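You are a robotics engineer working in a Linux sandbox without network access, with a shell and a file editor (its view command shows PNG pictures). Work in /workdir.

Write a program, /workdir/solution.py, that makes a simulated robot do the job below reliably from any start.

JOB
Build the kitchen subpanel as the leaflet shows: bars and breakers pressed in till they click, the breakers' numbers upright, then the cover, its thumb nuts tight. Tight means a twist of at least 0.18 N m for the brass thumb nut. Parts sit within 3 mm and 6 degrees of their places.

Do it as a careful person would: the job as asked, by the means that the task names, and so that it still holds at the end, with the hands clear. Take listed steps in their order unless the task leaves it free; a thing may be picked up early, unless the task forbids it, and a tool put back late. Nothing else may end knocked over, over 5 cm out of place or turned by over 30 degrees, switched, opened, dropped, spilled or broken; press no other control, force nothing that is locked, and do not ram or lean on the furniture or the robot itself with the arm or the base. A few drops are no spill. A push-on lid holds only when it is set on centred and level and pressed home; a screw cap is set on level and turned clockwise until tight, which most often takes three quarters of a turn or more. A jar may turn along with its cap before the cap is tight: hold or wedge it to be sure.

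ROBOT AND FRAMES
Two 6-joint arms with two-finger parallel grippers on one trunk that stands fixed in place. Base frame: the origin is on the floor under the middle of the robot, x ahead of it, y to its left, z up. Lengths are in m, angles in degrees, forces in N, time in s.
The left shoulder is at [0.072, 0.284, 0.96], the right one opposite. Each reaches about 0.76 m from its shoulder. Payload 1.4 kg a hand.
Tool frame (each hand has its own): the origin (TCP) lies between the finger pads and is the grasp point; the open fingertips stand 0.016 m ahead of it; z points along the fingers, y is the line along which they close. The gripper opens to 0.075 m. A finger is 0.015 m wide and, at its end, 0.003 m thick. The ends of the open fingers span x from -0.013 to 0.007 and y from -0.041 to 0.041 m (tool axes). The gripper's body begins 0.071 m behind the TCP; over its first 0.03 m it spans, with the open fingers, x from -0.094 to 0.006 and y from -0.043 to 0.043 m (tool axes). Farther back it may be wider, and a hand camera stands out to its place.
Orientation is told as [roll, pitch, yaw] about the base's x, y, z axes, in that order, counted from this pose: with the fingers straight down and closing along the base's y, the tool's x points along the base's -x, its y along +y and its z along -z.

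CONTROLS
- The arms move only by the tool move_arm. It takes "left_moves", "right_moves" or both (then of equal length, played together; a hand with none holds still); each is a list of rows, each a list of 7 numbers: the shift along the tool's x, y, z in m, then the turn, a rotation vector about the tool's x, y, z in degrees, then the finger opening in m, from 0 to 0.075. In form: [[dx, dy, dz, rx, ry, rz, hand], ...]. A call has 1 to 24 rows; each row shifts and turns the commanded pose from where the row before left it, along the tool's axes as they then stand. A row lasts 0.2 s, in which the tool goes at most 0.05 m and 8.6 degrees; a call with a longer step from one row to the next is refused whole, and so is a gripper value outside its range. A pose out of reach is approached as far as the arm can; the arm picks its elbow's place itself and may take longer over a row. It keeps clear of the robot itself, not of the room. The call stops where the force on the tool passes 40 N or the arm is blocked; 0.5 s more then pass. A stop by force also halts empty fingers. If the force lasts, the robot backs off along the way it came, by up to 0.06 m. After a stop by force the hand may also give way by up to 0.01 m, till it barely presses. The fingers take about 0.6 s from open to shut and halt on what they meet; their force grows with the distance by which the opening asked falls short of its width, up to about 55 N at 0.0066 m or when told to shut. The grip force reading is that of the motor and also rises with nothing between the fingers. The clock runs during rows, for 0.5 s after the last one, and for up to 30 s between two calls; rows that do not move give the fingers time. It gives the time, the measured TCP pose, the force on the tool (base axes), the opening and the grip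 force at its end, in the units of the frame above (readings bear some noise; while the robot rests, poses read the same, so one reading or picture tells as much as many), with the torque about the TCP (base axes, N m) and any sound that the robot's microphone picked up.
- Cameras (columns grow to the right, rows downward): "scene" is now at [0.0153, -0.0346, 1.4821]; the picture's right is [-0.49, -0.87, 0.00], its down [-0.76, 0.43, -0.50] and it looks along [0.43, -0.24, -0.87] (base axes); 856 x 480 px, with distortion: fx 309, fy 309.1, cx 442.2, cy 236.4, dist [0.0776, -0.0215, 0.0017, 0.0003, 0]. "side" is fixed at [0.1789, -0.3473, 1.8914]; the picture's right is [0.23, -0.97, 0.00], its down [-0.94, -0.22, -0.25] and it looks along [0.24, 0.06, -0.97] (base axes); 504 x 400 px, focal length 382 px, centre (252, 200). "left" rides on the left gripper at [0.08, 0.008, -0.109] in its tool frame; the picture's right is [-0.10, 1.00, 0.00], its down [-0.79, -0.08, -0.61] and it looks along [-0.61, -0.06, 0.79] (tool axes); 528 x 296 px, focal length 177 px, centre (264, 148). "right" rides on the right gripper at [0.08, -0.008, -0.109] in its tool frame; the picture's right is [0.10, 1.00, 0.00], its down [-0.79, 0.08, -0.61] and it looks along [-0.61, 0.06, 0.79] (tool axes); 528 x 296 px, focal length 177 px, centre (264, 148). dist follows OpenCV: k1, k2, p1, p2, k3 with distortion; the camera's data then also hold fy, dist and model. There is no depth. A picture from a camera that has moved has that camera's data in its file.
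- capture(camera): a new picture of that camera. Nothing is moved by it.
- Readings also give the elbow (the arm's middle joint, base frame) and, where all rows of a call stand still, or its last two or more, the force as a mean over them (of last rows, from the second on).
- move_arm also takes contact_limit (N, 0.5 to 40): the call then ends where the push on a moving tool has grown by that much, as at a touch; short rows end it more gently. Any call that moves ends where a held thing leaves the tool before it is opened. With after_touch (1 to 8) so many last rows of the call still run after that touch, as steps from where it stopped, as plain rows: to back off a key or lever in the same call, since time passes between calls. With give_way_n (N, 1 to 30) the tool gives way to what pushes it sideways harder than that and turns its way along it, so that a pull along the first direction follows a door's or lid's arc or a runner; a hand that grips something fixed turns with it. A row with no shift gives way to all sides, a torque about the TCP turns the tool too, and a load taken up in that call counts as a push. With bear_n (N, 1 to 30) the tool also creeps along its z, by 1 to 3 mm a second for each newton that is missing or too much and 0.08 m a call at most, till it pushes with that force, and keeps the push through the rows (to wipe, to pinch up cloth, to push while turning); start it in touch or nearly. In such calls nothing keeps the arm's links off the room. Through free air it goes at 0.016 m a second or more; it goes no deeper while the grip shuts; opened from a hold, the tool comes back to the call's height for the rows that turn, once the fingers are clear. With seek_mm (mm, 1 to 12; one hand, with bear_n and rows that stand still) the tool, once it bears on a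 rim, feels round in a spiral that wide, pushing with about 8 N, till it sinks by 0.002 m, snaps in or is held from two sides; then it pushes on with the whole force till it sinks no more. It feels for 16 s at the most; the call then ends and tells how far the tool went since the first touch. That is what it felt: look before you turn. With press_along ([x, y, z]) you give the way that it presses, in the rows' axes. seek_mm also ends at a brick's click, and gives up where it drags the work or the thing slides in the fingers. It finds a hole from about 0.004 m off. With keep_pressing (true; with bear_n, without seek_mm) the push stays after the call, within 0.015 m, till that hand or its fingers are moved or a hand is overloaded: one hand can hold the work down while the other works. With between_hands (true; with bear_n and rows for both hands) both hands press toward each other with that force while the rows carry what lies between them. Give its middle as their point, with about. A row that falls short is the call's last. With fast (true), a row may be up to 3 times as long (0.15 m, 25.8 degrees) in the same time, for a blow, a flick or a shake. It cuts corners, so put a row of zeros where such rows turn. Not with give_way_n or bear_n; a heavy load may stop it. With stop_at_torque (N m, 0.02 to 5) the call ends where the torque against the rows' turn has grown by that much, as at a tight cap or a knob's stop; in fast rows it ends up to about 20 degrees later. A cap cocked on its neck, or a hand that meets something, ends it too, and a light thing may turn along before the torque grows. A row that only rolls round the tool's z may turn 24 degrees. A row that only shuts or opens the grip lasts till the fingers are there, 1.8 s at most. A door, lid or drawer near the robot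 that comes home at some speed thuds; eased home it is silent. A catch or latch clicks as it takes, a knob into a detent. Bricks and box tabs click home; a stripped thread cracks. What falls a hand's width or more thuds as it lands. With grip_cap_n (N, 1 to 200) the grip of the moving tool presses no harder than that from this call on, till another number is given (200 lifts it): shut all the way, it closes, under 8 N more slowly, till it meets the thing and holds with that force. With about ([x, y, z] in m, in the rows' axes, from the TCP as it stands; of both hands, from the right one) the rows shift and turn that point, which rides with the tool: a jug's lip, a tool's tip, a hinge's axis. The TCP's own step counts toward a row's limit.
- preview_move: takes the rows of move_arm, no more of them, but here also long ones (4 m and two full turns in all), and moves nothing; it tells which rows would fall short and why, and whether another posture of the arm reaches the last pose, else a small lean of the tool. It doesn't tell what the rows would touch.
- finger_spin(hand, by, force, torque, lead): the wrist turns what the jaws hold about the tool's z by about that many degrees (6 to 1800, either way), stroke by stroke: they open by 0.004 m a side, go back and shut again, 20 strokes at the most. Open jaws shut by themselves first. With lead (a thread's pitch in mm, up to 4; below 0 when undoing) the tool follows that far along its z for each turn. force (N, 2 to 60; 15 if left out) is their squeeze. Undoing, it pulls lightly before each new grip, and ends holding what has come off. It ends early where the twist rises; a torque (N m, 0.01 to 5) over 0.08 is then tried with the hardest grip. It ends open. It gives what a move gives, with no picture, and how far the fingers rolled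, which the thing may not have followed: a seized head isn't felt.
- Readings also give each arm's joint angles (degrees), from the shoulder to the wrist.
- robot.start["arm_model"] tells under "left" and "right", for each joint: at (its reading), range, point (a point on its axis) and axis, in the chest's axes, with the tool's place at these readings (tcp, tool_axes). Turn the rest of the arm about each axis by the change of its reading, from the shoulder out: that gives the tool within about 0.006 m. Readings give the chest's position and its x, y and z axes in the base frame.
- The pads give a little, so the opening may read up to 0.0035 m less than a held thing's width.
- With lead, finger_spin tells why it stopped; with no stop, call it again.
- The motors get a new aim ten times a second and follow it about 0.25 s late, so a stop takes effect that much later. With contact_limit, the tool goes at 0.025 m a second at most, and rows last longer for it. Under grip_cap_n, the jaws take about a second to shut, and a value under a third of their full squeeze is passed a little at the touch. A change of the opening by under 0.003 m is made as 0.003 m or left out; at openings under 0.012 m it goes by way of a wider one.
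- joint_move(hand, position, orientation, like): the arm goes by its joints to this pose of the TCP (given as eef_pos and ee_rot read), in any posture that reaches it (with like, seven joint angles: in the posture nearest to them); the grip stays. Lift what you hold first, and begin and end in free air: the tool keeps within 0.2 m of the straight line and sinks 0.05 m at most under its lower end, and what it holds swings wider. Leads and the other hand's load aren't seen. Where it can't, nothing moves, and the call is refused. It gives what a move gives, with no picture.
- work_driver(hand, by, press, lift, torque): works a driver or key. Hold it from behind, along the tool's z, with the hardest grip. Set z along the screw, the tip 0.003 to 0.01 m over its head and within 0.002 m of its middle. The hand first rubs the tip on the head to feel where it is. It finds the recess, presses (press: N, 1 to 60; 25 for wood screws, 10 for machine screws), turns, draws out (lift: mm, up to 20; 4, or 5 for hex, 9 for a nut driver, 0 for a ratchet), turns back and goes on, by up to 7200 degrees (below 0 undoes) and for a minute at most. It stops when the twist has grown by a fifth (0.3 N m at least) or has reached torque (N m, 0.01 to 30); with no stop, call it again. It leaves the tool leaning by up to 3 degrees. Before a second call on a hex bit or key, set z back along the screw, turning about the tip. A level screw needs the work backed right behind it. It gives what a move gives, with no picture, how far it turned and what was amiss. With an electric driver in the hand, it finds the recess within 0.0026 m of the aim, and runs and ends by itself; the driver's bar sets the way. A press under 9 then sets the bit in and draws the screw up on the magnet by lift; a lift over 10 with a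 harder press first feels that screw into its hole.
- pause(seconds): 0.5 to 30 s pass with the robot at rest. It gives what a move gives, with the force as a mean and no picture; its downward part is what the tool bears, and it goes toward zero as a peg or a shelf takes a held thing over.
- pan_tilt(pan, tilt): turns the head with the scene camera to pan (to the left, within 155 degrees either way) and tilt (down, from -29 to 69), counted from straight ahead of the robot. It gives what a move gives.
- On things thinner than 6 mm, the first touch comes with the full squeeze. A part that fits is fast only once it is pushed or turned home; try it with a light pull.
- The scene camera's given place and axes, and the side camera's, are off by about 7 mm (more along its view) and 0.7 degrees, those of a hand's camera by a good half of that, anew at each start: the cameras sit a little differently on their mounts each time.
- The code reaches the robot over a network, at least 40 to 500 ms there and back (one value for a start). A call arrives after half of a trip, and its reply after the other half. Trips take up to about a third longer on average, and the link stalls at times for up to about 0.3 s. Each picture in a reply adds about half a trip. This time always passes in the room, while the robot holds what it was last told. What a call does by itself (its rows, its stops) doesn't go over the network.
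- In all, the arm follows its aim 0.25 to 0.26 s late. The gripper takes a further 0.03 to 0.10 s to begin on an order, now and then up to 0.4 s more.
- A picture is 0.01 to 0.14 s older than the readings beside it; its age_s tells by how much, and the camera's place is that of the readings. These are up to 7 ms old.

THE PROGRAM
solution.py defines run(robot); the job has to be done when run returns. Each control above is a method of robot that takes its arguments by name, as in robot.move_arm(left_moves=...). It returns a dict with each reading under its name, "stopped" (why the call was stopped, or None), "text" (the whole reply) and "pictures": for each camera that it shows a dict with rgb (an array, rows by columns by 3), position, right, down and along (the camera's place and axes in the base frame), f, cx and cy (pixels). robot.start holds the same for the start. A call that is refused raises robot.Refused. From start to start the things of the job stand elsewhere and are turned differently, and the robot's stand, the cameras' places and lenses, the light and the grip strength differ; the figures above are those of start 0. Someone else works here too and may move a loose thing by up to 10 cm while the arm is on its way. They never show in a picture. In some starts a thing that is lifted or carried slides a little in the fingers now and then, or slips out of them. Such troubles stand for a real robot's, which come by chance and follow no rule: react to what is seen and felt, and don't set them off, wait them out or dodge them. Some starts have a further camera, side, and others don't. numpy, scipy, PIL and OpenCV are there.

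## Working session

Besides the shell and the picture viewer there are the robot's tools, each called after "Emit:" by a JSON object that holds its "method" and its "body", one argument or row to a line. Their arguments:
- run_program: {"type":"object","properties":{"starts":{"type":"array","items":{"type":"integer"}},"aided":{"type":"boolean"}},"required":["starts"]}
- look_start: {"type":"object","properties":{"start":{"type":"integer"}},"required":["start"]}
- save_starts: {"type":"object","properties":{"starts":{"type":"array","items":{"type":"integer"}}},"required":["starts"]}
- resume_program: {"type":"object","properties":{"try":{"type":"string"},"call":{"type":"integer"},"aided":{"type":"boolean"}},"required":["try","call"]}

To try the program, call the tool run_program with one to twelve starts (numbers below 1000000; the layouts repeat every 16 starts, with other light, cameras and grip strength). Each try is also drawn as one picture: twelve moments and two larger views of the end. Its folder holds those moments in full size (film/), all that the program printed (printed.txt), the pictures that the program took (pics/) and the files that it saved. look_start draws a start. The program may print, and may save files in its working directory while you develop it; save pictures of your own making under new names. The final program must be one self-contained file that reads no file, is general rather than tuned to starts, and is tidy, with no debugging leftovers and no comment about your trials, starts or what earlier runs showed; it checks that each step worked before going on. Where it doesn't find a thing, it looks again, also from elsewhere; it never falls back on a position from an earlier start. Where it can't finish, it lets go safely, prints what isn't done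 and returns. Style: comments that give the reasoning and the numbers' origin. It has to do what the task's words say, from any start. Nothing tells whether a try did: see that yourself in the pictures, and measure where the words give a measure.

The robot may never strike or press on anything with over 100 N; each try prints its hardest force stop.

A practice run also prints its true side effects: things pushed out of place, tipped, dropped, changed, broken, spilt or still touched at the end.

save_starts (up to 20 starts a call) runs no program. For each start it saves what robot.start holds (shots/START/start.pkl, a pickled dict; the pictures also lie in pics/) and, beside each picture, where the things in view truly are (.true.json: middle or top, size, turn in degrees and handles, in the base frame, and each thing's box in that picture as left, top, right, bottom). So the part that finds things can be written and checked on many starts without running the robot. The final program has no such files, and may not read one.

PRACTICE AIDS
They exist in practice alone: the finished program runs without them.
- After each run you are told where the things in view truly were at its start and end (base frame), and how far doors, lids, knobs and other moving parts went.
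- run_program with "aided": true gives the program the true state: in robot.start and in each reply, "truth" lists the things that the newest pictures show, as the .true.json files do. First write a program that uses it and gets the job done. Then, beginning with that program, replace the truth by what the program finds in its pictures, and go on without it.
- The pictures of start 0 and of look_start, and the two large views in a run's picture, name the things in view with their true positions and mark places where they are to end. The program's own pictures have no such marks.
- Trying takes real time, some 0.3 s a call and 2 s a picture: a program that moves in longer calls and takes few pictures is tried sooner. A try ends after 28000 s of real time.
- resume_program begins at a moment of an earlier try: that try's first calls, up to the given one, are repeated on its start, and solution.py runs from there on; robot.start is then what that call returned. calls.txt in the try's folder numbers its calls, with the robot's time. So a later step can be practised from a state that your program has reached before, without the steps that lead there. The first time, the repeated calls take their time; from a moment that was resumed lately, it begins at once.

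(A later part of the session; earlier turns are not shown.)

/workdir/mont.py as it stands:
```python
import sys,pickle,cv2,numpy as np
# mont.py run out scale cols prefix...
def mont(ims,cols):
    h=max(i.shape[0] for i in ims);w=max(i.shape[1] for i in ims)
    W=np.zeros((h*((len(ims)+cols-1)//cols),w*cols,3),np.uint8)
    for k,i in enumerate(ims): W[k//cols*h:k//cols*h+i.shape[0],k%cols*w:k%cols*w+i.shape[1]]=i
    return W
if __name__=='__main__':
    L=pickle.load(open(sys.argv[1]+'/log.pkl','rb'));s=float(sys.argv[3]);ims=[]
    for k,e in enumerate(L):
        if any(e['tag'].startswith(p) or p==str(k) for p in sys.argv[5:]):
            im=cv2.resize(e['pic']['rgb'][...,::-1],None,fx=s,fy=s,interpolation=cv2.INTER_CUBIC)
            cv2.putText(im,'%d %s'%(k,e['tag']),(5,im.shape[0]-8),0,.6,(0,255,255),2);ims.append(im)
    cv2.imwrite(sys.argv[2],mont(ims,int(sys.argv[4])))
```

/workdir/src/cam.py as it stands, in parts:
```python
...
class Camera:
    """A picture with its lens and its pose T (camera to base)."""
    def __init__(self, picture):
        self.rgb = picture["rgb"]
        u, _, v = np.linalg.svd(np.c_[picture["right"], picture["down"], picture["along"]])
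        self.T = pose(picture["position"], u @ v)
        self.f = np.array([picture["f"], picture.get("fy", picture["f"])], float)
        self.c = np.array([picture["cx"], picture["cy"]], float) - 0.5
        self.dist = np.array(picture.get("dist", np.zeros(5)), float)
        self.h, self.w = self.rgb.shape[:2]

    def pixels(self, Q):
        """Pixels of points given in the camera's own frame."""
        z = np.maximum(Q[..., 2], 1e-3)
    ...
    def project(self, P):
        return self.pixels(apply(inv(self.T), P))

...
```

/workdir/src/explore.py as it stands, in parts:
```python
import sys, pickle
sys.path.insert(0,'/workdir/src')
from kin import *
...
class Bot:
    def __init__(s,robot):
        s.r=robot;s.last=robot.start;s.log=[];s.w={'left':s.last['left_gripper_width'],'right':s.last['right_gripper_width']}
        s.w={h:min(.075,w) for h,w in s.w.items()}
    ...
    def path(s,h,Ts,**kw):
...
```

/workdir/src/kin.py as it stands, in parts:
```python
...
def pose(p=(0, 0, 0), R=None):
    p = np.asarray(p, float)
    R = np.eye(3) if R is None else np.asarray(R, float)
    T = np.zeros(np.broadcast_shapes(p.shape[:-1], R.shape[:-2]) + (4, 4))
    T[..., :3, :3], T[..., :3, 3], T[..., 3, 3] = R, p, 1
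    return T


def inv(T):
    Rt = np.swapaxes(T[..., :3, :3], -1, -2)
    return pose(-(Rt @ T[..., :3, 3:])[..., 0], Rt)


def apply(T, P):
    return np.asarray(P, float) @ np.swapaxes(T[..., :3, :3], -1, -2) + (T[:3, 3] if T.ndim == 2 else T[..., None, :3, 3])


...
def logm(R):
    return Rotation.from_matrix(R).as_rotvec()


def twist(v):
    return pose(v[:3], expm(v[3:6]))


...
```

View /workdir/v/a.png

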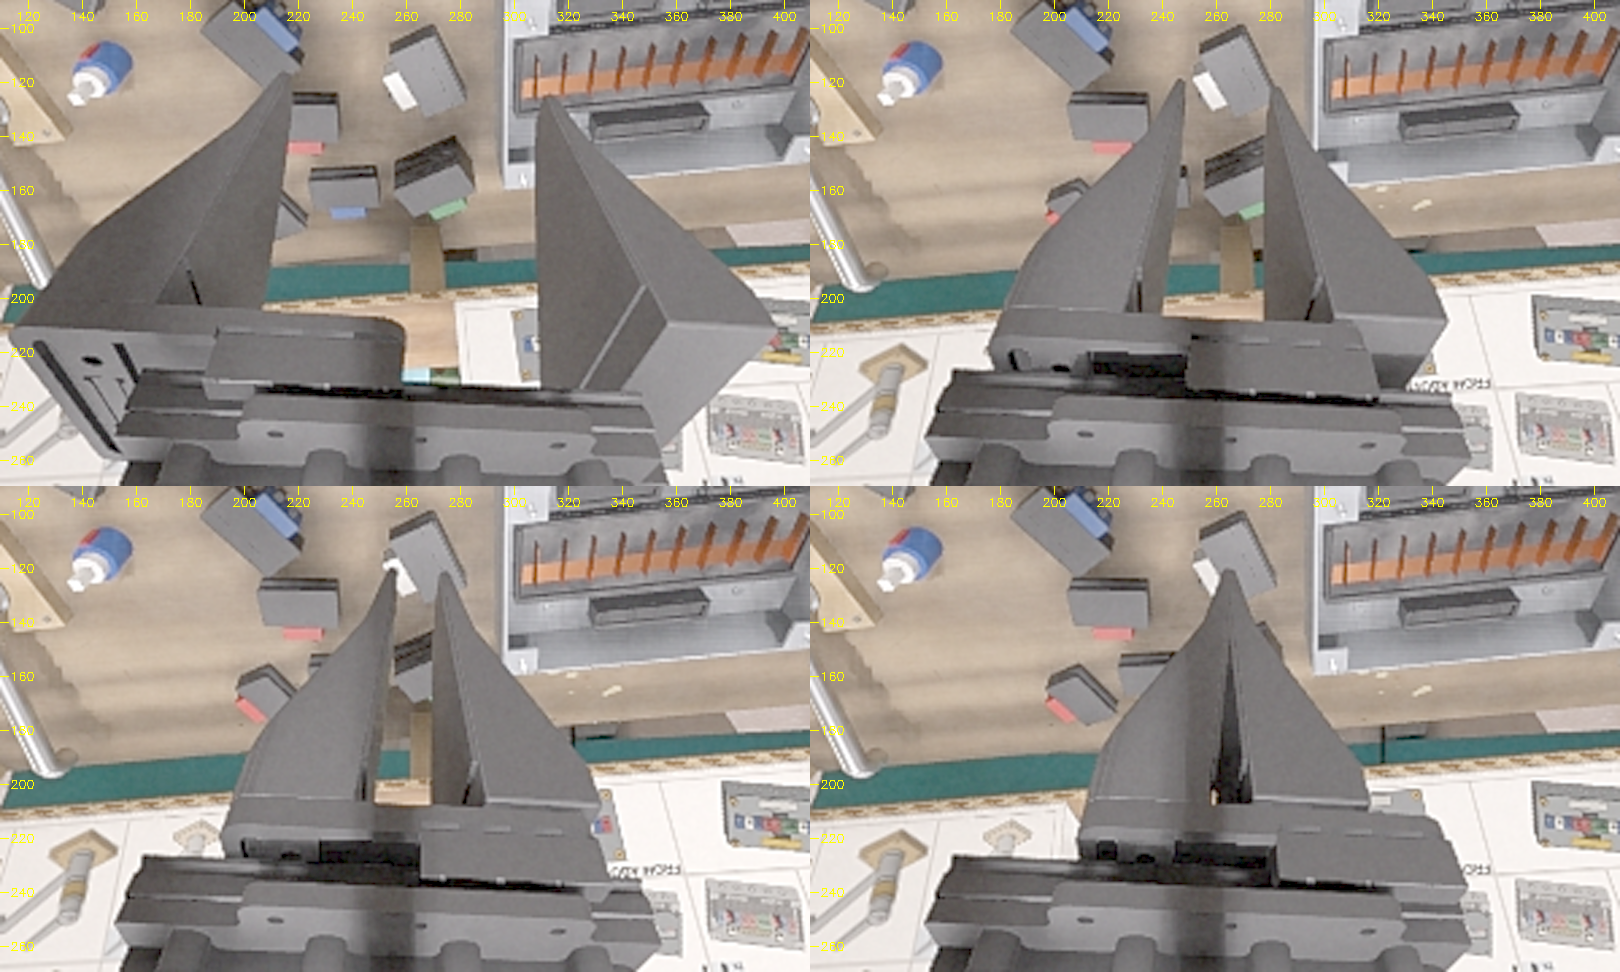

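View /workdir/v/b.png

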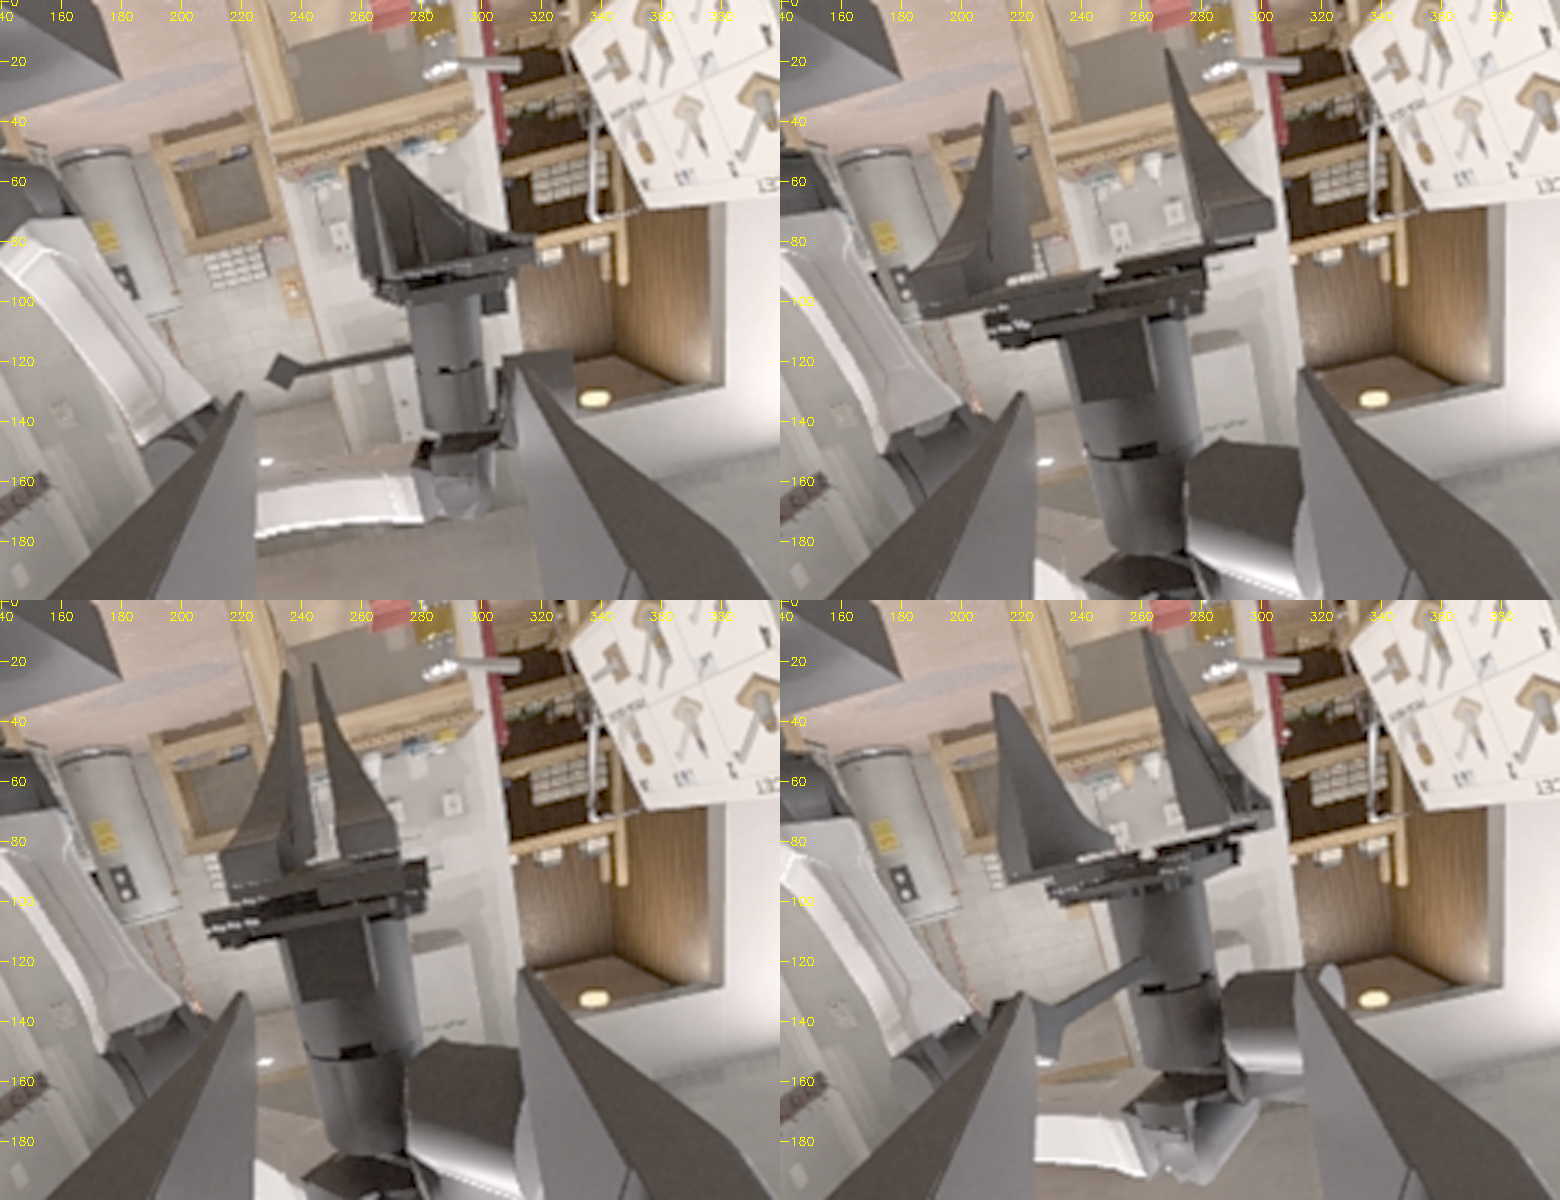

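```bash
cd /workdir; cat > src/shapes.py <<'E'
from cam import *

# Typical colours (RGB) of top-lit faces; they only give each edge its expected contrast.
PAINT = dict(bench=(135, 112, 88), steel=(140, 145, 155), wall=(105, 110, 120), floor=(85, 88, 95), black=(55, 55, 57),
             copper=(215, 125, 70), body=(68, 68, 70), red=(190, 60, 60), blue=(60, 100, 170), green=(60, 130, 65),
             white=(205, 205, 200), brass=(190, 150, 50), tin=(170, 170, 172), yellow=(215, 170, 30), hole=(45, 40, 35))
PAINTS = list(PAINT)
COLOURS = np.array(list(PAINT.values()), float)


def block(paint, x, y, z, axis=-1):
    """A box by its spans in mm (one number: that far either way); with axis, the cylinder inside it."""
    spans = np.array([(-s, s) if np.isscalar(s) else sorted(s) for s in (x, y, z)]) / 1000
    return spans[:, 0], spans[:, 1], PAINTS.index(paint), axis


def disc(paint, x, y, r, z):
    return block(paint, (x - r, x + r), (y - r, y + r), z, 2)


def frame(paint, x, y, z, width):
    """Four blocks that make a rim with these outer spans."""
    (x0, x1), (y0, y1) = [(-s, s) if np.isscalar(s) else sorted(s) for s in (x, y)]
    return [block(paint, (x0, x0 + width), (y0, y1), z), block(paint, (x1 - width, x1), (y0, y1), z),
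            block(paint, (x0 + width, x1 - width), (y0, y0 + width), z),
            block(paint, (x0 + width, x1 - width), (y1 - width, y1), z)]


class Shape:
    """A rigid thing made of blocks, with points along the edges that a camera can see."""

    def __init__(self, blocks, step=0.003):
        self.lo, self.hi, self.paint, self.axis = (np.array(v) for v in zip(*blocks))
        self.low, self.high = self.lo.min(0), self.hi.max(0)
        points, tangents, across, owner = [], [], [], []
        for n, (lo, hi, _, axis) in enumerate(blocks):
            for k in range(3) if axis < 0 else [axis]:
                i, j = (k + 1) % 3, (k + 2) % 3
                I, J, K = np.eye(3)[[i, j, k]]
                if axis < 0:
                    count = int((hi[k] - lo[k]) / step + 0.25)
                    rows = [(a * I + b * J + (lo[k] + (hi[k] - lo[k]) * (m + 0.5) / count) * K, K, I)
                            for m in range(count) for a in (lo[i], hi[i]) for b in (lo[j], hi[j])]
                else:
                    r, mid = (hi[i] - lo[i]) / 2, (lo + hi) / 2 * (1 - K)
                    turns = np.linspace(0, 2 * np.pi, max(8, int(2 * np.pi * r / step)), endpoint=False)
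                    rows = [(mid + r * (np.cos(a) * I + np.sin(a) * J) + h * K, np.cos(a) * J - np.sin(a) * I, K)
                            for a in turns for h in ([lo[k], hi[k]] if hi[k] - lo[k] > 0.0012 else [(lo[k] + hi[k]) / 2])]
                for p, t, u in rows:
                    points.append(p), tangents.append(t), across.append(u), owner.append(n)
        P, D, U = np.array(points), np.array(tangents), np.array(across)
        # An edge is real where the four quadrants around it are neither all filled nor one flat face of one paint.
        V = np.cross(D, U)
        q = np.array([self.paint_at(P + 4e-5 * (a * U + b * V)) for a, b in ((1, 1), (1, -1), (-1, -1), (-1, 1))])
        flat = ((q[0] == q[1]) & (q[2] == q[3])) | ((q[0] == q[3]) & (q[1] == q[2]))
        keep = ~flat & (q < 0).any(0)
        keep &= np.isin(np.arange(len(P)), np.unique(np.c_[P * 2000, np.abs(D) * 9].round(), axis=0, return_index=True)[1])
        self.points, self.tangents, self.owner = P[keep], D[keep], np.array(owner)[keep]

    def paint_at(self, P):
        out = np.full(len(P), -1)
        for lo, hi, paint, axis in zip(self.lo, self.hi, self.paint, self.axis):
            u = np.abs(2 * P - lo - hi) / (hi - lo)
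            inside = (u < 1).all(1)
            if axis >= 0:
                inside &= (u * u).sum(1) - u[:, axis] ** 2 < 1
            out[inside] = paint
        return out

    def edges(self, eye):
        """Edge points with their directions, and the outlines of upright cylinders as seen from eye."""
        P, D, owner = [self.points], [self.tangents], [self.owner]
        for n in np.nonzero((self.axis == 2) & (self.hi[:, 2] - self.lo[:, 2] > 0.004))[0]:
            lo, hi = self.lo[n], self.hi[n]
            mid, r = (lo + hi) / 2, (hi[0] - lo[0]) / 2
            d = eye[:2] - mid[:2]
            half = np.arccos(min(1.0, r / np.linalg.norm(d)))
            for a in np.arctan2(d[1], d[0]) + np.array([-half, half]):
                z = np.arange(lo[2] + 0.002, hi[2] - 0.001, 0.002)
                P.append(np.c_[np.tile(mid[:2] + r * np.array([np.cos(a), np.sin(a)]), (len(z), 1)), z])
                D.append(np.tile([0.0, 0, 1], (len(z), 1))), owner.append(np.full(len(z), n))
        return np.concatenate(P), np.concatenate(D), np.concatenate(owner)

    def cast(self, origin, rays):
        """Per ray: the distance to the first block, its paint and the normal there."""
        dist, paint, normal = np.full(len(rays), np.inf), np.full(len(rays), -1), np.zeros(rays.shape)
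        w = 1 / np.where(np.abs(rays) < 1e-9, 1e-9, rays)
        a, b = (self.low - origin) * w, (self.high - origin) * w
        near = np.nonzero(np.maximum(np.minimum(a, b).max(1), 0) < np.maximum(a, b).min(1))[0]
        if not len(near):
            return dist, paint, normal
        d, w = rays[near], w[near]
        a, b = (self.lo - origin)[:, None] * w, (self.hi - origin)[:, None] * w
        enter, leave = np.minimum(a, b), np.maximum(a, b)
        for n in np.nonzero(self.axis >= 0)[0]:
            ij = [k for k in range(3) if k != self.axis[n]]
            o, r = (origin - (self.lo[n] + self.hi[n]) / 2)[ij], (self.hi[n] - self.lo[n])[ij[0]] / 2
            A, B = (d[:, ij] ** 2).sum(1) + 1e-12, d[:, ij] @ o
            root = B * B - A * (o @ o - r * r)
            s = np.where(root > 0, np.sqrt(np.abs(root)), -1.0)
            enter[n][:, ij], leave[n][:, ij] = ((-B - s) / A)[:, None], ((-B + s) / A)[:, None]
        t = np.maximum(np.maximum(enter[..., 0], enter[..., 1]), enter[..., 2])
        t[(t > np.minimum(np.minimum(leave[..., 0], leave[..., 1]), leave[..., 2])) | (t < 0)] = np.inf
        first, rows = t.argmin(0), np.arange(len(near))
        face = enter[first, rows].argmax(1)
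        dist[near], paint[near] = t[first, rows], self.paint[first]
        normal[near, face] = -np.sign(d[rows, face])
        return dist, paint, normal


def cast(origin, rays, things, bench):
    """Casts rays into (shape, pose) pairs on the bench: distance, paint, upward part of the normal, index of the thing."""
    dist = np.where(rays[:, 2] < 0, (bench - 0.002 - origin[2]) / np.minimum(rays[:, 2], -1e-9), 9.0)
    paint, up, which = np.zeros(len(rays), int), np.ones(len(rays)), np.full(len(rays), -1)
    for k, (shape, T) in enumerate(things):
        t, p, n = shape.cast((origin - T[:3, 3]) @ T[:3, :3], rays @ T[:3, :3])
        hit = t < dist
        dist[hit], paint[hit], up[hit], which[hit] = t[hit], p[hit], n[hit] @ T[2, :3], k
    return dist, paint, up, which
E
cat > src/edges.py <<'E'
from shapes import *


def sample(image, uv):
    """Bilinear samples of an image at pixel positions."""
    flat = np.asarray(uv, np.float32).reshape(-1, 2)
    padded = np.zeros((-(-len(flat) // 1024) * 1024, 2), np.float32)
    padded[:len(flat)] = flat
    out = cv2.remap(image, padded.reshape(-1, 1024, 2), None, cv2.INTER_LINEAR, borderMode=cv2.BORDER_REPLICATE)
    return out.reshape(len(padded), -1)[:len(flat)].reshape(uv.shape[:-1] + image.shape[2:])


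class Edges:
    """The visible edge points of some of the things in a picture, and how they move with the poses."""

    def __init__(self, cam, things, tracked, bench):
        eye, found = cam.T[:3, 3], []
        for k in tracked:
            shape, T = things[k]
            P, D, owner = shape.edges(apply(inv(T), eye))
            found.append((P, apply(T, P), D @ T[:3, :3].T, np.full(len(P), k), owner))
        P, X, D, which, owner = (np.concatenate(v) for v in zip(*found))
        Q = apply(inv(cam.T), X)
        uv = cam.pixels(Q)
        t = cam.project(X + 0.001 * D) - uv
        length = np.linalg.norm(t, axis=1) + 1e-9
        ok = (Q[:, 2] > 0.03) & (uv > 3).all(1) & (uv < (cam.w - 4, cam.h - 4)).all(1)
        ok &= length > 0.3 * 0.001 * cam.f[0] / np.maximum(Q[:, 2], 0.03)
        ok[ok] = sample(cam.hidden, uv[ok]) == 0
        rays = X[ok] - eye
        reach = np.linalg.norm(rays, axis=1)
        ok[ok] = cast(eye, rays / reach[:, None], things, bench)[0] > reach - 0.0008
        self.cam, self.things = cam, things
        self.P, self.Q, self.uv, self.which, self.owner = P[ok], Q[ok], uv[ok], which[ok], owner[ok]
        self.tangent = t[ok] / length[ok, None]
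        self.normal = self.tangent[:, ::-1] * (-1, 1)
        self.count = len(self.uv)
        if self.count:
            sides, paints = [], []
            for s in (-0.6, 0.6):
                _, paint, up, _ = cast(eye, cam.rays(self.uv + s * self.normal), things, bench)
                sides.append(COLOURS[paint] * (0.62 + 0.38 * np.maximum(up, 0))[:, None]), paints.append(paint)
            self.paints, self.sides = np.array(paints).T, np.stack(sides, 1)
            # Light changes a face's brightness by a third or so, its hue hardly: trust the hue part of a contrast more.
            contrast = sides[1] - sides[0]
            grey = contrast.mean(1, keepdims=True)
            doubt = 0.3 * np.hypot(sides[0].mean(1), sides[1].mean(1))[:, None]
            trust = grey ** 2 / (grey ** 2 + doubt ** 2)
            expected = 2.5 * (contrast - grey) + grey * trust
            size = np.linalg.norm(expected, axis=1, keepdims=True) + 1e-6
            self.expected, self.sure = expected / size, (size ** 2 / (size ** 2 + 15 ** 2))[:, 0]

    def slopes(self, moved):
        """Pixels across each edge per twist: six columns for the camera, then six for each moved thing."""
        g = np.stack([((self.cam.pixels(self.Q + 1e-5 * e) - self.uv) * self.normal).sum(1) / 1e-5 for e in np.eye(3)], 1)
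        columns = [-g, -np.cross(self.Q, g)]
        for k in moved:
            h = g @ (self.cam.T[:3, :3].T @ self.things[k][1][:3, :3]) * (self.which == k)[:, None]
            columns += [h, np.cross(self.P, h)]
        return np.concatenate(columns, 1)

    def responses(self, reach):
        """How much the picture looks like each edge at half-pixel steps across it."""
        s = np.arange(-2 * reach - 2, 2 * reach + 3) / 2
        at = self.uv[:, None] + s[:, None] * self.normal[:, None]
        lines = [sample(self.cam.image, at + k * self.tangent[:, None]) for k in (-1.2, 0, 1.2)]
        profile = sum(lines) / 3
        g = (profile[:, 3:-1] - profile[:, 1:-3]) * 0.6 + (profile[:, 4:] - profile[:, :-4]) * 0.2
        lengthwise = np.linalg.norm((lines[2] - lines[0])[:, 2:-2], axis=2) / 2.4
        g = 2 * g - g.mean(2, keepdims=True)
        size = np.linalg.norm(g, axis=2)
        signed = np.maximum((g * self.expected[:, None]).sum(2), 0)
        strength = self.sure[:, None] * signed + (1 - self.sure[:, None]) * 0.7 * size
        strength *= size ** 2 / (size ** 2 + 3 * lengthwise ** 2 + 1)
        outside = (at < 0).any(2) | (at > (self.cam.w - 1, self.cam.h - 1)).any(2) | (sample(self.cam.hidden, at) > 0)
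        strength[outside[:, 2:-2]] = 0
        return strength

    def peaks(self, reach):
        """Per edge: the offset (pixels) of the best nearby response, and a weight from 0 to 1 for its clearness."""
        r = self.responses(reach + 1)
        mid = r[:, 1:-1]
        s = (np.arange(mid.shape[1]) - (mid.shape[1] - 1) / 2) / 2
        score = np.where((mid >= r[:, :-2]) & (mid > r[:, 2:]), mid / (mid + 12) * np.exp(-0.5 * (s / (0.6 * reach)) ** 2), 0)
        k, rows = score.argmax(1), np.arange(self.count)
        a, b, c = r[rows, k], r[rows, k + 1], r[rows, k + 2]
        offset = s[k] + 0.25 * (a - c) / np.minimum(a - 2 * b + c, -1e-6)
        good = score[rows, k] > 0
        return np.where(good, offset, 0), good * b * b / (b * b + 8 ** 2)


def search(table, slopes, mean, root, rng):
    """The twist mean + root @ z, z standard normal, that puts the edges on the best responses."""
    table = table / (table + 10)
    peak = np.maximum(table - cv2.blur(table, (13, 1)), 0)
    gain = 1 / np.sqrt(len(table)) * 6
    A, b, rows = (2 * slopes @ root).T.astype(np.float32), 2 * slopes @ mean + (table.shape[1] - 1) / 2, np.arange(len(table))
    pixels = np.sqrt((A ** 2).mean(1)) / 2 + 1e-6
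    # Directions that move the edges alike are mixed, so that the steps stay even in the picture.
    spread, axes = np.linalg.eigh(A @ A.T / 4 / len(table))
    z = np.r_[np.zeros((1, len(pixels))), rng.normal(size=(3000, len(pixels)))]
    for blur in (3.0, 2.2, 1.6, 1.2, 0.8, 0.6, 0.4):
        smooth = np.pad(cv2.GaussianBlur(peak, (0, 1), blur * 1.5) * (1 + blur), ((0, 0), (1, 1)))
        cells = np.clip(z.astype(np.float32) @ A + (b + 1.5).astype(np.float32), 0, smooth.shape[1] - 1).astype(np.int32)
        score = gain * smooth.ravel()[cells + rows * smooth.shape[1]].sum(1) - 0.5 * (z * z).sum(1)
        best = z[np.argsort(-score)[:60]]
        steps = rng.normal(size=(1200, len(pixels))) * np.minimum(0.4 * blur / np.sqrt(np.abs(spread) + 1e-9), 0.3) @ axes.T
        z = np.r_[best, np.tile(best, (20, 1)) + steps]
    return mean + root @ best[0]


class Fit:
    """Moves the camera and the moved things (indices) till the tracked things' edges lie on the picture's.

    root: the prior's spread; the twists of camera and things are root @ z with z standard normal."""

    def __init__(self, cam, things, tracked, moved, root, bench, wide=True):
        rng = np.random.default_rng(0)
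        start, self.things = (cam.T, list(things)), list(things)
        self.x, self.count, self.share = np.zeros(len(root)), 0, np.zeros(len(things))
        self.spread = root @ root.T
        for stage, reach in enumerate(([None, None] if wide else [3]) + [2, 2, 1.5]):
            e = Edges(cam, self.things, tracked, bench)
            if e.count < 8:
                break
            J = e.slopes(moved)
            if reach is None:
                some = rng.permutation(e.count)[:500]
                width = int(np.clip(3 * np.percentile(np.linalg.norm(J @ root, axis=1), 80), 3, 30))
                if stage == 1 and np.abs(J @ self.x).max() < 4:
                    continue
                self.x = self.x + search(e.responses(width)[some].astype(np.float32), J[some], -self.x, root, rng)
            else:
                offset, clear = e.peaks(reach)
                A, b, x = J @ root, offset + J @ self.x, self.x
                for scale in (0.5 * reach, 0.35 * reach, 0.3 * reach):
                    miss = b - J @ x
                    w = clear / (1 + (miss / scale) ** 2) ** 2
                    # Neighbouring points share their errors: count each as good to one pixel only.
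                    H = A.T @ (A * w[:, None]) + np.eye(A.shape[1])
                    x = root @ np.linalg.solve(H, A.T @ (w * b))
                self.x, self.spread, self.count, self.edges = x, root @ np.linalg.solve(H, root.T), e.count, e
                self.miss, self.weight = b - J @ x, w
                hit = clear * (np.abs(self.miss) < 1)
                self.share = np.bincount(e.which, hit, len(things)) / np.maximum(np.bincount(e.which, minlength=len(things)), 1)
            cam.T = start[0] @ twist(self.x[:6])
            for n, k in enumerate(moved):
                self.things[k] = (things[k][0], things[k][1] @ twist(self.x[6 * n + 6:6 * n + 12]))
E
python3 - <<'E'
import re
s=open('/workdir/src/cam.py').read()
s=s.replace("""        self.h, self.w = self.rgb.shape[:2]
""","""        self.h, self.w = self.rgb.shape[:2]
        self.image = self.rgb.astype(np.float32)
        self.hidden = np.zeros((self.h, self.w), np.float32)
""")
open('/workdir/src/cam.py','w').write(s)
E
cat > src/hand.py <<'E'
from edges import *

# A finger from tip to root: z, its x span and its thickness (tool axes, m), measured in pictures of the gripper.
FINGER = np.array([(16, -5, 3, 2), (0, -13, 5, 4), (-15, -22, 5, 8), (-30, -33, 6, 14), (-45, -50, 6, 22), (-58, -80, 6, 29),
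                   (-72, -94, 6, 29)]) / 1000


def mount(hand):
    """The hand camera's nominal pose in the tool frame."""
    s = 1 if hand == "right" else -1
    u, _, v = np.linalg.svd([[0.0975 * s, -0.787, -0.6093], [0.9952, 0.077 * s, 0.0597 * s], [0, -0.612, 0.7908]])
    return pose((0.08, -0.008 * s, -0.109), u @ v)


def hide_gripper(cam, to_tool, width):
    """Marks the pixels that the gripper covers in its own camera's picture."""
    mask, back = np.zeros((cam.h, cam.w), np.uint8), inv(to_tool)
    solids = [[(x, y, z) for x in (-0.094, 0.006) for y in (-0.045, 0.045) for z in (-0.068, -0.1)],
              [(x, y, z) for x in (-0.094, 0.006) for y in (-width / 2 - 0.029, 0.047 - width / 2) for z in (-0.058, -0.072)]]
    for side in (-1, 1):
        rings = [[(x, side * (width / 2 + y), z) for x in (x0, x1) for y in (0, thick)] for z, x0, x1, thick in FINGER]
        solids += [a + b for a, b in zip(rings, rings[1:])]
    for corners in solids:
        cv2.fillConvexPoly(mask, cv2.convexHull(cam.pixels(apply(back, corners)).round().astype(np.int32)), 1)
    mask[235:] = 1
    cam.hidden = cv2.dilate(mask, np.ones((5, 5), np.uint8)).astype(np.float32)
E
cat > dev.py <<'E'
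import sys,pickle,time
sys.path.insert(0,'/workdir/src')
from hand import *
from mont import mont
np.set_printoptions(precision=4,suppress=True,linewidth=170)
def load(run): return pickle.load(open(f'/workdir/runs/{run}/log.pkl','rb'))
def camof(e,grow=7):
    c=Camera(e['pic']);h=e['cam']
    if h in('left','right'):
        hide_gripper(c,mount(h),e['last'][h+'_gripper_width']);c.hidden=cv2.dilate(c.hidden,np.ones((grow,grow)))
    return c
def draw(c,e,s=2,crop=None,miss=None,g=.65,label=''):
    l,t,r,b=crop or (0,0,c.w,c.h)
    im=cv2.resize(c.rgb[t:b,l:r,::-1],None,fx=s,fy=s,interpolation=cv2.INTER_CUBIC);im=(255*(im/255.)**g).astype('uint8')
    for i,u in enumerate(e.uv if e is not None else []):
        col=(0,255,0) if miss is None or miss[i] else (255,0,255)
        cv2.circle(im,tuple(((u-(l,t)+.5)*s*8-4).round().astype(int)),6,col,-1,cv2.LINE_AA,3)
    cv2.putText(im,label,(5,im.shape[0]-8),0,.6,(0,255,255),2)
    return im
def good(f): return (np.abs(f.miss)<1)&(f.weight>.15)
E
cat > fitbox.py <<'E'
from dev import *
G=dict(H=60,wall=3,tx=67,ty=117,tab=3,sx=82,sy=132,sr=3,sh=74,rx=43,ry=133,rz=18,rw=3,rf=14,fx0=57.5,fx1=78.5,fy=53.5,pz=28,pw=3,pf=24,nx0=57.5,nx1=78.5,ny0=19.5,ny1=96.5,pitch=25.4,bx0=22,bx1=22,bt=1,bz=24,fl=3,busx0=2,busx1=20,busy=122,X=100,Y=150,scx=68,scy=95,scr=5)
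def boxshape(p):
    g=type('g',(),p)
    B=frame('wall',g.X,g.Y,(0,g.H-.2),g.wall)+frame('steel',g.X,g.Y,(g.H-.2,g.H),g.wall)+[block('floor',g.X-g.wall,g.Y-g.wall,(0,g.fl))]
    for a in(-1,1):
        for b in(-1,1):
            B+=[block('steel',(a*g.tx,a*(g.X-g.wall)),(b*g.ty,b*(g.Y-g.wall)),(g.H-g.tab,g.H)),disc('tin',a*g.sx,b*g.sy,g.sr,(g.H,g.sh))]
        B+=[disc('steel',g.scx,a*g.scy,g.scr,(g.fl,g.fl+1))]
    B+=[block('black',g.rx,g.ry,(g.fl,g.rf))]+frame('black',g.rx,g.ry,(g.rf,g.rz),g.rw)
    for x,y in(((g.fx0,g.fx1),g.fy),((-g.nx0,-g.nx1),(g.ny0,g.ny1)),((-g.nx0,-g.nx1),(-g.ny0,-g.ny1))):
        B+=[block('black',x,y,(g.fl,g.pf))]+frame('black',x,y,(g.pf,g.pz),g.pw)
    B+=[block('copper',(g.busx0,g.busx1),g.busy,(g.rf,g.rf+.3))]
    B+=[block('copper',(-g.bx0,g.bx1),((k-4.5)*g.pitch-g.bt,(k-4.5)*g.pitch+g.bt),(g.rf,g.bz)) for k in range(10)]
    return Shape(B,.004)
if __name__=='__main__':
  S=boxshape(G);print(len(S.points))
  out=[];ims=[]
  for run,Tb in(('004_start0',pose((.55,-.2,.73))),('006_start15',pose((.56,.02,.73)))):
    L=load(run);c=Camera(L[0]['pic'])
    f=Fit(c,[(S,Tb)],[0],[0],np.diag([1e-6]*6+[.01,.015,.003,1e-3,1e-3,.04]),.73);Tb=f.things[0][1];print(Tb[:3,3],np.degrees(logm(Tb[:3,:3])),f.share,f.count)
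    for k,e in enumerate(L):
        if e['tag'][:3] not in('box','cal'): continue
        c=camof(e);t=time.time()
        f=Fit(c,[(S,Tb)],[0],[],np.diag([.006]*3+[.04]*3),.73)
        print(k,e['cam'],(f.x[:3]*1e3).round(1),np.degrees(f.x[3:]).round(1),f.share.round(2),f.count,'%.1fs'%(time.time()-t))
        out.append((run,k,Tb,c.T,f.share[0]));ims.append(draw(c,f.edges,1.6,(0,0,528,200),good(f),label=str(k)))
  pickle.dump(out,open('boxfits.pkl','wb'));cv2.imwrite('v/a.png',mont(ims[1:4]+ims[10:15],2))
E
python3 fitbox.py
```

```text
3668
[ 0.5403 -0.1927  0.7323] [ 0.003   0.0108 -0.2506] [0.737] 2290
1 right [-2.3 10.9  2.4] [-1.7  1.6  0.1] [0.48] 1508 0.2s
2 right [ 15.6  -2.  -15.1] [-3.  -0.6 -0.2] [0.54] 1748 0.2s
3 right [10.5 -0.1 -3. ] [-1.4  0.2 -1.9] [0.49] 1674 0.2s
4 right [ -2.7  -8.1 -22.5] [-2.1  0.8  2.5] [0.6] 1870 0.2s
5 right [ -7.3  -8.6 -16.5] [-1.5  1.6  1.2] [0.54] 1577 0.2s
6 right [ 12.9  -8.9 -11.5] [-3.4 -0.4 -1. ] [0.55] 1925 0.2s
7 right [10.4  9.1 -7.2] [-0.8 -0.8 -1.1] [0.46] 1751 0.2s
8 right [16.6 -2.8 -9.7] [-3.5 -0.4 -0.9] [0.6] 1451 0.2s
9 right [11.5  7.3 -4.5] [-2.4 -0.6 -1.4] [0.46] 1406 0.2s
10 right [ 11.8 -11.5 -11.9] [-3.3  0.  -0.5] [0.58] 1902 0.2s
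[0.5462 0.0051 0.7354] [0.0032 0.0103 0.1056] [0.6533] 2275
19 left [ 3.2 10.3 -5.7] [ 0.5 -0.4 -0.8] [0.56] 956 0.1s
20 left [  1.4  -3.9 -11. ] [-0.5  0.5 -1.3] [0.61] 1965 0.2s
21 left [-11.    1.1 -10.7] [-0.6  0.8 -1.1] [0.46] 1480 0.2s
22 left [ 3.7  1.7 -9.3] [-0.3 -0.1 -1.2] [0.65] 1861 0.2s
23 left [ 2.4  6.6 -1.2] [-0.2  0.8 -0.9] [0.6] 1686 0.2s
24 left [-12.    1.7  -9.5] [-1.1  1.2 -0.8] [0.53] 1954 0.2s
25 left [ 2.   5.6 -2.3] [-0.4  0.5 -1.6] [0.56] 1341 0.2s
26 left [  0.2  -3.8 -10.9] [-0.6  0.5 -1.6] [0.62] 2166 0.2s
27 left [ -7.4  -0.6 -10.1] [ 0.9 -0.2 -1.5] [0.55] 1127 0.2s
28 left [ 1.1 -6.6 -9.3] [-0.8  0.2 -1. ] [0.6] 1845 0.2s
29 left [ 1.7  7.3 -6. ] [ 0.6  0.4 -0.9] [0.52] 1176 0.1s
30 left [ 2.6  1.1 -4.8] [ 0.3  0.7 -1. ] [0.58] 2057 0.2s
31 left [ -1.9   0.9 -13.1] [-0.9  0.5 -1.7] [0.6] 2037 0.2s
32 left [-7.   1.3 -9.9] [-0.2  0.2 -1.5] [0.51] 1754 0.2s
33 left [ -5.4  -8.9 -11.5] [-1.2  0.2 -1.8] [0.48] 1329 0.2s
34 left [ -4.6  -1.9 -10. ] [-0.3  0.3 -1.3] [0.57] 2049 0.3s
35 right [ 2.5 -8.3 -5.3] [-2.3  1.8 -2.1] [0.58] 1689 0.2s
36 right [ 9.3  7.1 -2.6] [-1.9 -0.9 -1.7] [0.73] 1845 0.2s
37 right [ 9.   0.4 -3.9] [-2.1  0.7 -2. ] [0.55] 1697 0.2s
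38 right [5.7 3.3 1.2] [-2.2  0.6 -2.6] [0.59] 1296 0.2s
39 right [10.1  7.  -0.1] [-2.  -0.1 -2.5] [0.55] 1847 0.2s
40 right [ 0.9 -2.6 -1.2] [-1.4  1.6 -1.6] [0.58] 1625 0.2s
41 right [ 4.7 12.9  5.3] [-0.3 -1.3 -2.2] [0.6] 1350 0.2s
42 right [ 6.6  2.6 -5.2] [-2.3  0.3 -1.2] [0.59] 1959 0.2s
43 right [ 9.9  2.4 -0.5] [-2.1  0.2 -2.8] [0.67] 2148 0.2s
44 right [4.1 8.  6.2] [-0.7 -0.8 -2.3] [0.59] 1816 0.2s
45 right [1.7 9.2 5.2] [-1.6  0.8 -2.1] [0.48] 1019 0.1s
46 right [ 3.5 16.6  8. ] [ 0.6 -0.1 -3.1] [0.61] 1665 0.2s
47 right [ 7.2  6.1 -3. ] [-1.7  0.2 -1.8] [0.57] 1508 0.2s
48 right [ 2.5  4.5 -6.2] [-2.6  1.2 -0.6] [0.55] 1421 0.2s
49 right [-6.1 -8.8 -5.8] [-1.9  2.3 -1.4] [0.63] 1603 0.2s
50 right [ 8.6  5.9 -0.4] [-2.   0.5 -2.5] [0.54] 1891 0.2s
```

View /workdir/v/a.png

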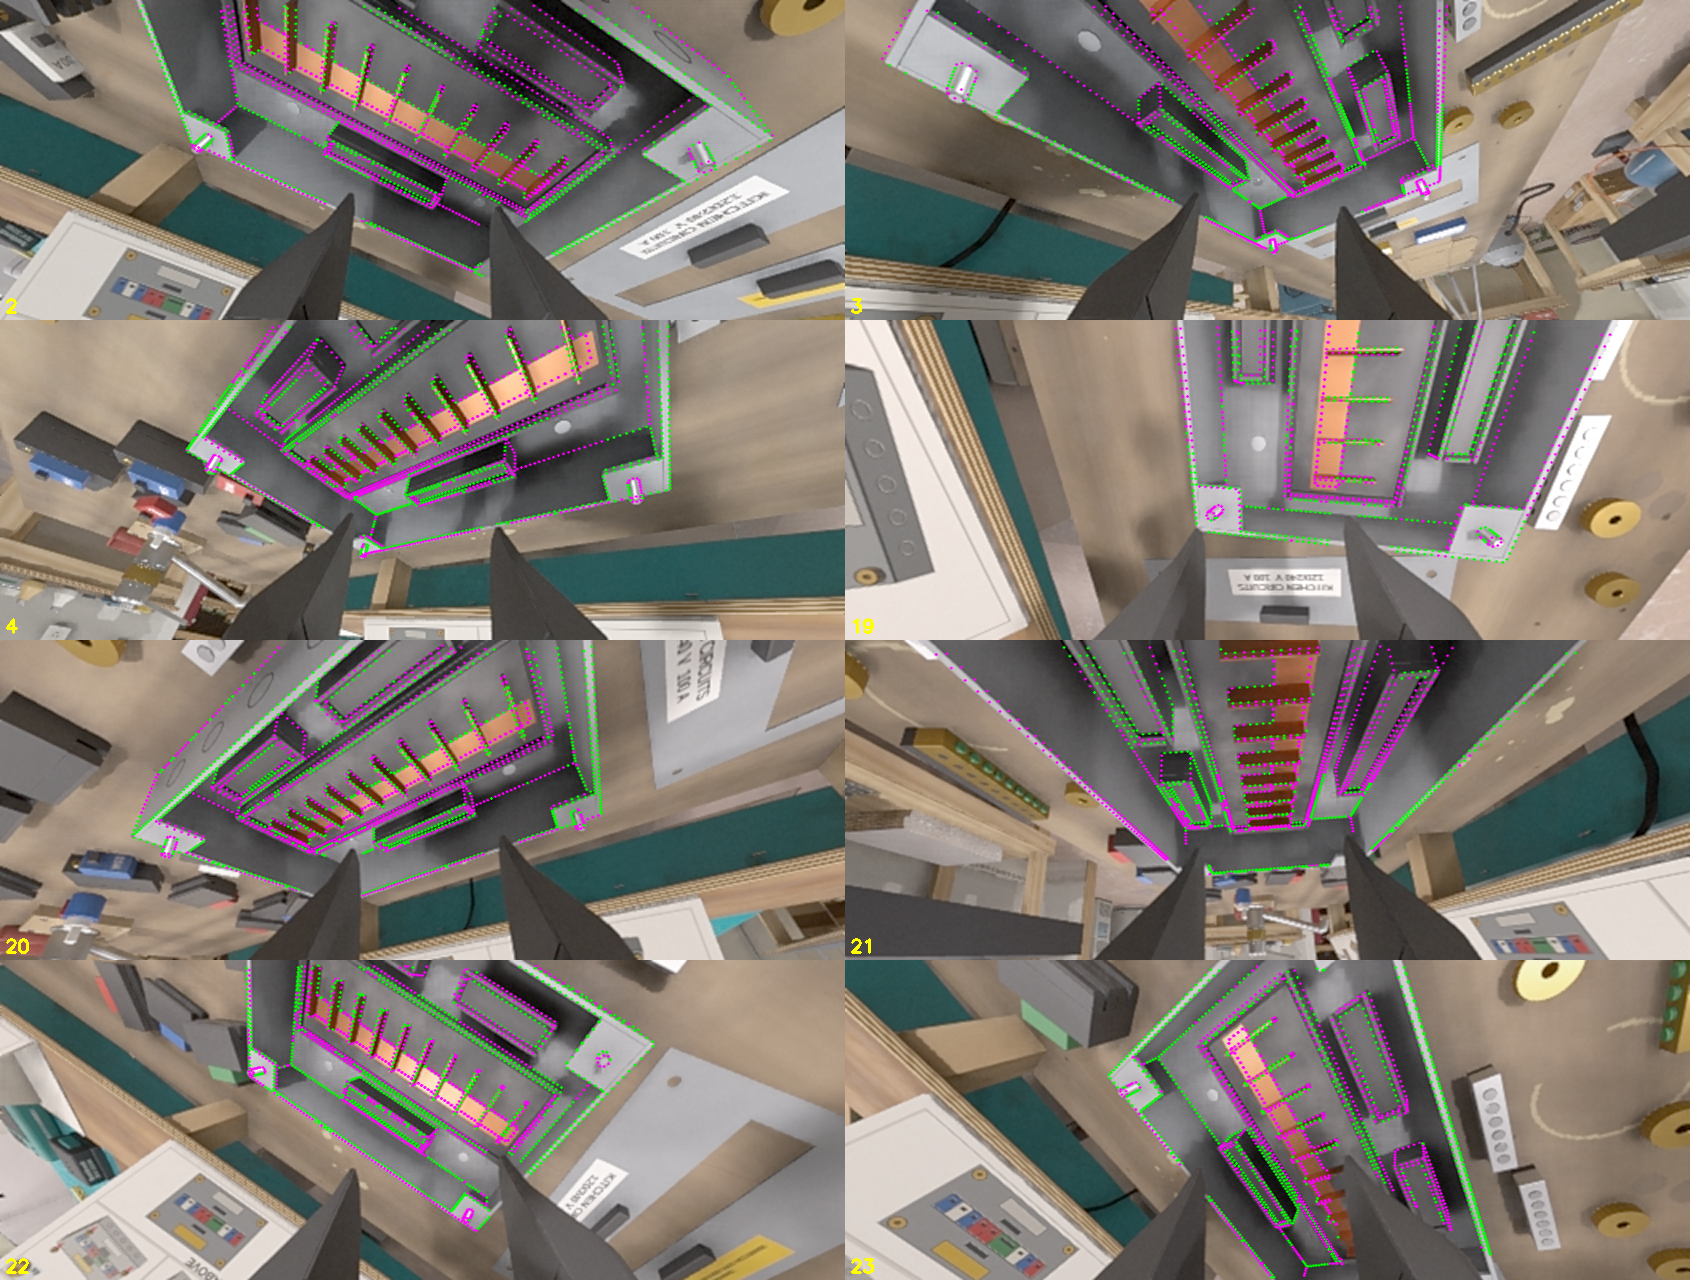

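```bash
cd /workdir; cat >> dev.py <<'E'
def refine(make,G,views,fixed=(),rounds=4,step=.003,prior=2.,reach=2.5,others=None):
    """views: list of [cam,T] ; make(G)->blocks ; adjusts params and camera poses"""
    keys=[k for k in G if k not in fixed];G=dict(G)
    for it in range(rounds):
        B=make(G);S=Shape(B,step);d=[]
        for k in keys:
            B2=make({**G,k:G[k]+.01});d.append((np.array([b[0] for b in B2])-S.lo,np.array([b[1] for b in B2])-S.hi))
        H=np.eye(len(keys))/prior**2;g=np.zeros(len(keys));sh=[]
        for c,T in views:
            f=Fit(c,[(S,T)],[0],[],np.diag([.002]*3+[.01]*3),T[2,3]-.2 if others else .73,wide=False)
            if f.count<30: continue
            e=Edges(c,[(S,T)],[0],T[2,3]-.2 if others else .73);J=e.slopes([0]);off,cl=e.peaks(reach if it<rounds-2 else 1.5)
            u=(e.P-S.lo[e.owner])/(S.hi-S.lo)[e.owner]
            Jp=np.stack([((a[e.owner]*(1-u)+b[e.owner]*u)*J[:,6:9]).sum(1)/.01 for a,b in d],1)
            w=cl/(1+(off/(1.5 if it<rounds-2 else .7))**2);Jc=J[:,:6]
            M=np.linalg.inv(Jc.T@(Jc*w[:,None])+np.eye(6)*1e2);X=Jp.T@(Jc*w[:,None])
            H+=Jp.T@(Jp*w[:,None])-X@M@X.T;g+=Jp.T@(w*off)-X@M@(Jc.T@(w*off));sh.append(f.share[0])
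        dx=np.linalg.solve(H,g)
        for k,v in zip(keys,dx): G[k]=round(G[k]+float(v),2)
    print(np.mean(sh),G);print({k:round(float(s),2) for k,s in zip(keys,np.sqrt(np.diag(np.linalg.inv(H)))) if s>.15})
    return G
E
sed -i 's/    return Shape(B,.004)/    return B/; s/S=boxshape(G)/S=Shape(boxshape(G),.004)/' fitbox.py
cat > t1.py <<'E'
from dev import *
from fitbox import G,boxshape
V=[];Ls={}
for run,k,Tb,T,s in pickle.load(open('boxfits.pkl','rb')):
    Ls.setdefault(run,load(run));c=camof(Ls[run][k]);c.T=T;V.append([c,Tb])
G=refine(boxshape,G,V,fixed=('Y',),rounds=8,step=.004)
pickle.dump([(run,k,Tb,v[0].T,s) for (run,k,Tb,T,s),v in zip(pickle.load(open('boxfits.pkl','rb')),V)],open('boxfits2.pkl','wb'))
E
time python3 t1.py
```

```text
0.7243119899745151 {'H': 61.8, 'wall': 3.08, 'tx': 66.9, 'ty': 116.77, 'tab': 0.2, 'sx': 82.11, 'sy': 131.97, 'sr': 2.77, 'sh': 77.78, 'rx': 43.03, 'ry': 131.74, 'rz': 19.29, 'rw': 4.68, 'rf': 14.29, 'fx0': 57.24, 'fx1': 78.62, 'fy': 54.18, 'pz': 26.93, 'pw': 2.3, 'pf': 22.64, 'nx0': 57.61, 'nx1': 78.95, 'ny0': 18.86, 'ny1': 96.76, 'pitch': 25.42, 'bx0': 22.98, 'bx1': 22.13, 'bt': 0.73, 'bz': 26.73, 'fl': 3.29, 'busx0': 3.56, 'busx1': 24.1, 'busy': 125.29, 'X': 100.03, 'Y': 150, 'scx': 68.0, 'scy': 95.0, 'scr': 5.0}
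{'H': 0.26, 'sh': 0.28, 'rz': 0.26, 'rf': 0.26, 'pz': 0.26, 'pf': 0.27, 'bz': 0.27, 'fl': 0.26, 'scx': 2.0, 'scy': 2.0, 'scr': 2.0}
real	0m41.570s
user	1m3.200s
sys	0m11.151s
```

```bash
cd /workdir; cat > t1.py <<'E'
from dev import *
from fitbox import boxshape
G={'H': 61.8, 'wall': 3.08, 'tx': 66.9, 'ty': 116.77, 'tab': 2, 'sx': 82.11, 'sy': 131.97, 'sr': 2.77, 'sh': 77.78, 'rx': 43.03, 'ry': 131.74, 'rz': 19.29, 'rw': 4.68, 'rf': 14.29, 'fx0': 57.24, 'fx1': 78.62, 'fy': 54.18, 'pz': 26.93, 'pw': 2.3, 'pf': 22.64, 'nx0': 57.61, 'nx1': 78.95, 'ny0': 18.86, 'ny1': 96.76, 'pitch': 25.42, 'bx0': 22.98, 'bx1': 22.13, 'bt': 0.73, 'bz': 26.73, 'fl': 3.29, 'busx0': 3.56, 'busx1': 24.1, 'busy': 125.29, 'X': 100.03, 'Y': 150, 'scx': 68.0, 'scy': 95.0, 'scr': 5.0}
S=Shape(boxshape(G),.004);L=load('006_start15');F={k:(Tb,T) for run,k,Tb,T,s in pickle.load(open('boxfits2.pkl','rb')) if run[2]=='6'}
ims=[]
for k,crop in((19,(220,0,400,125)),(23,(170,10,350,135)),(21,(170,0,350,125))):
    c=camof(L[k]);Tb,c.T=F[k];e=Edges(c,[(S,Tb)],[0],.73)
    ims+=[draw(c,None,4.4,crop,g=.8),draw(c,e,4.4,crop,g=.8)]
cv2.imwrite('v/a.png',mont(ims,2))
E
time python3 t1.py
```

```text
real	0m0.698s
user	0m0.766s
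sys	0m0.086s
```

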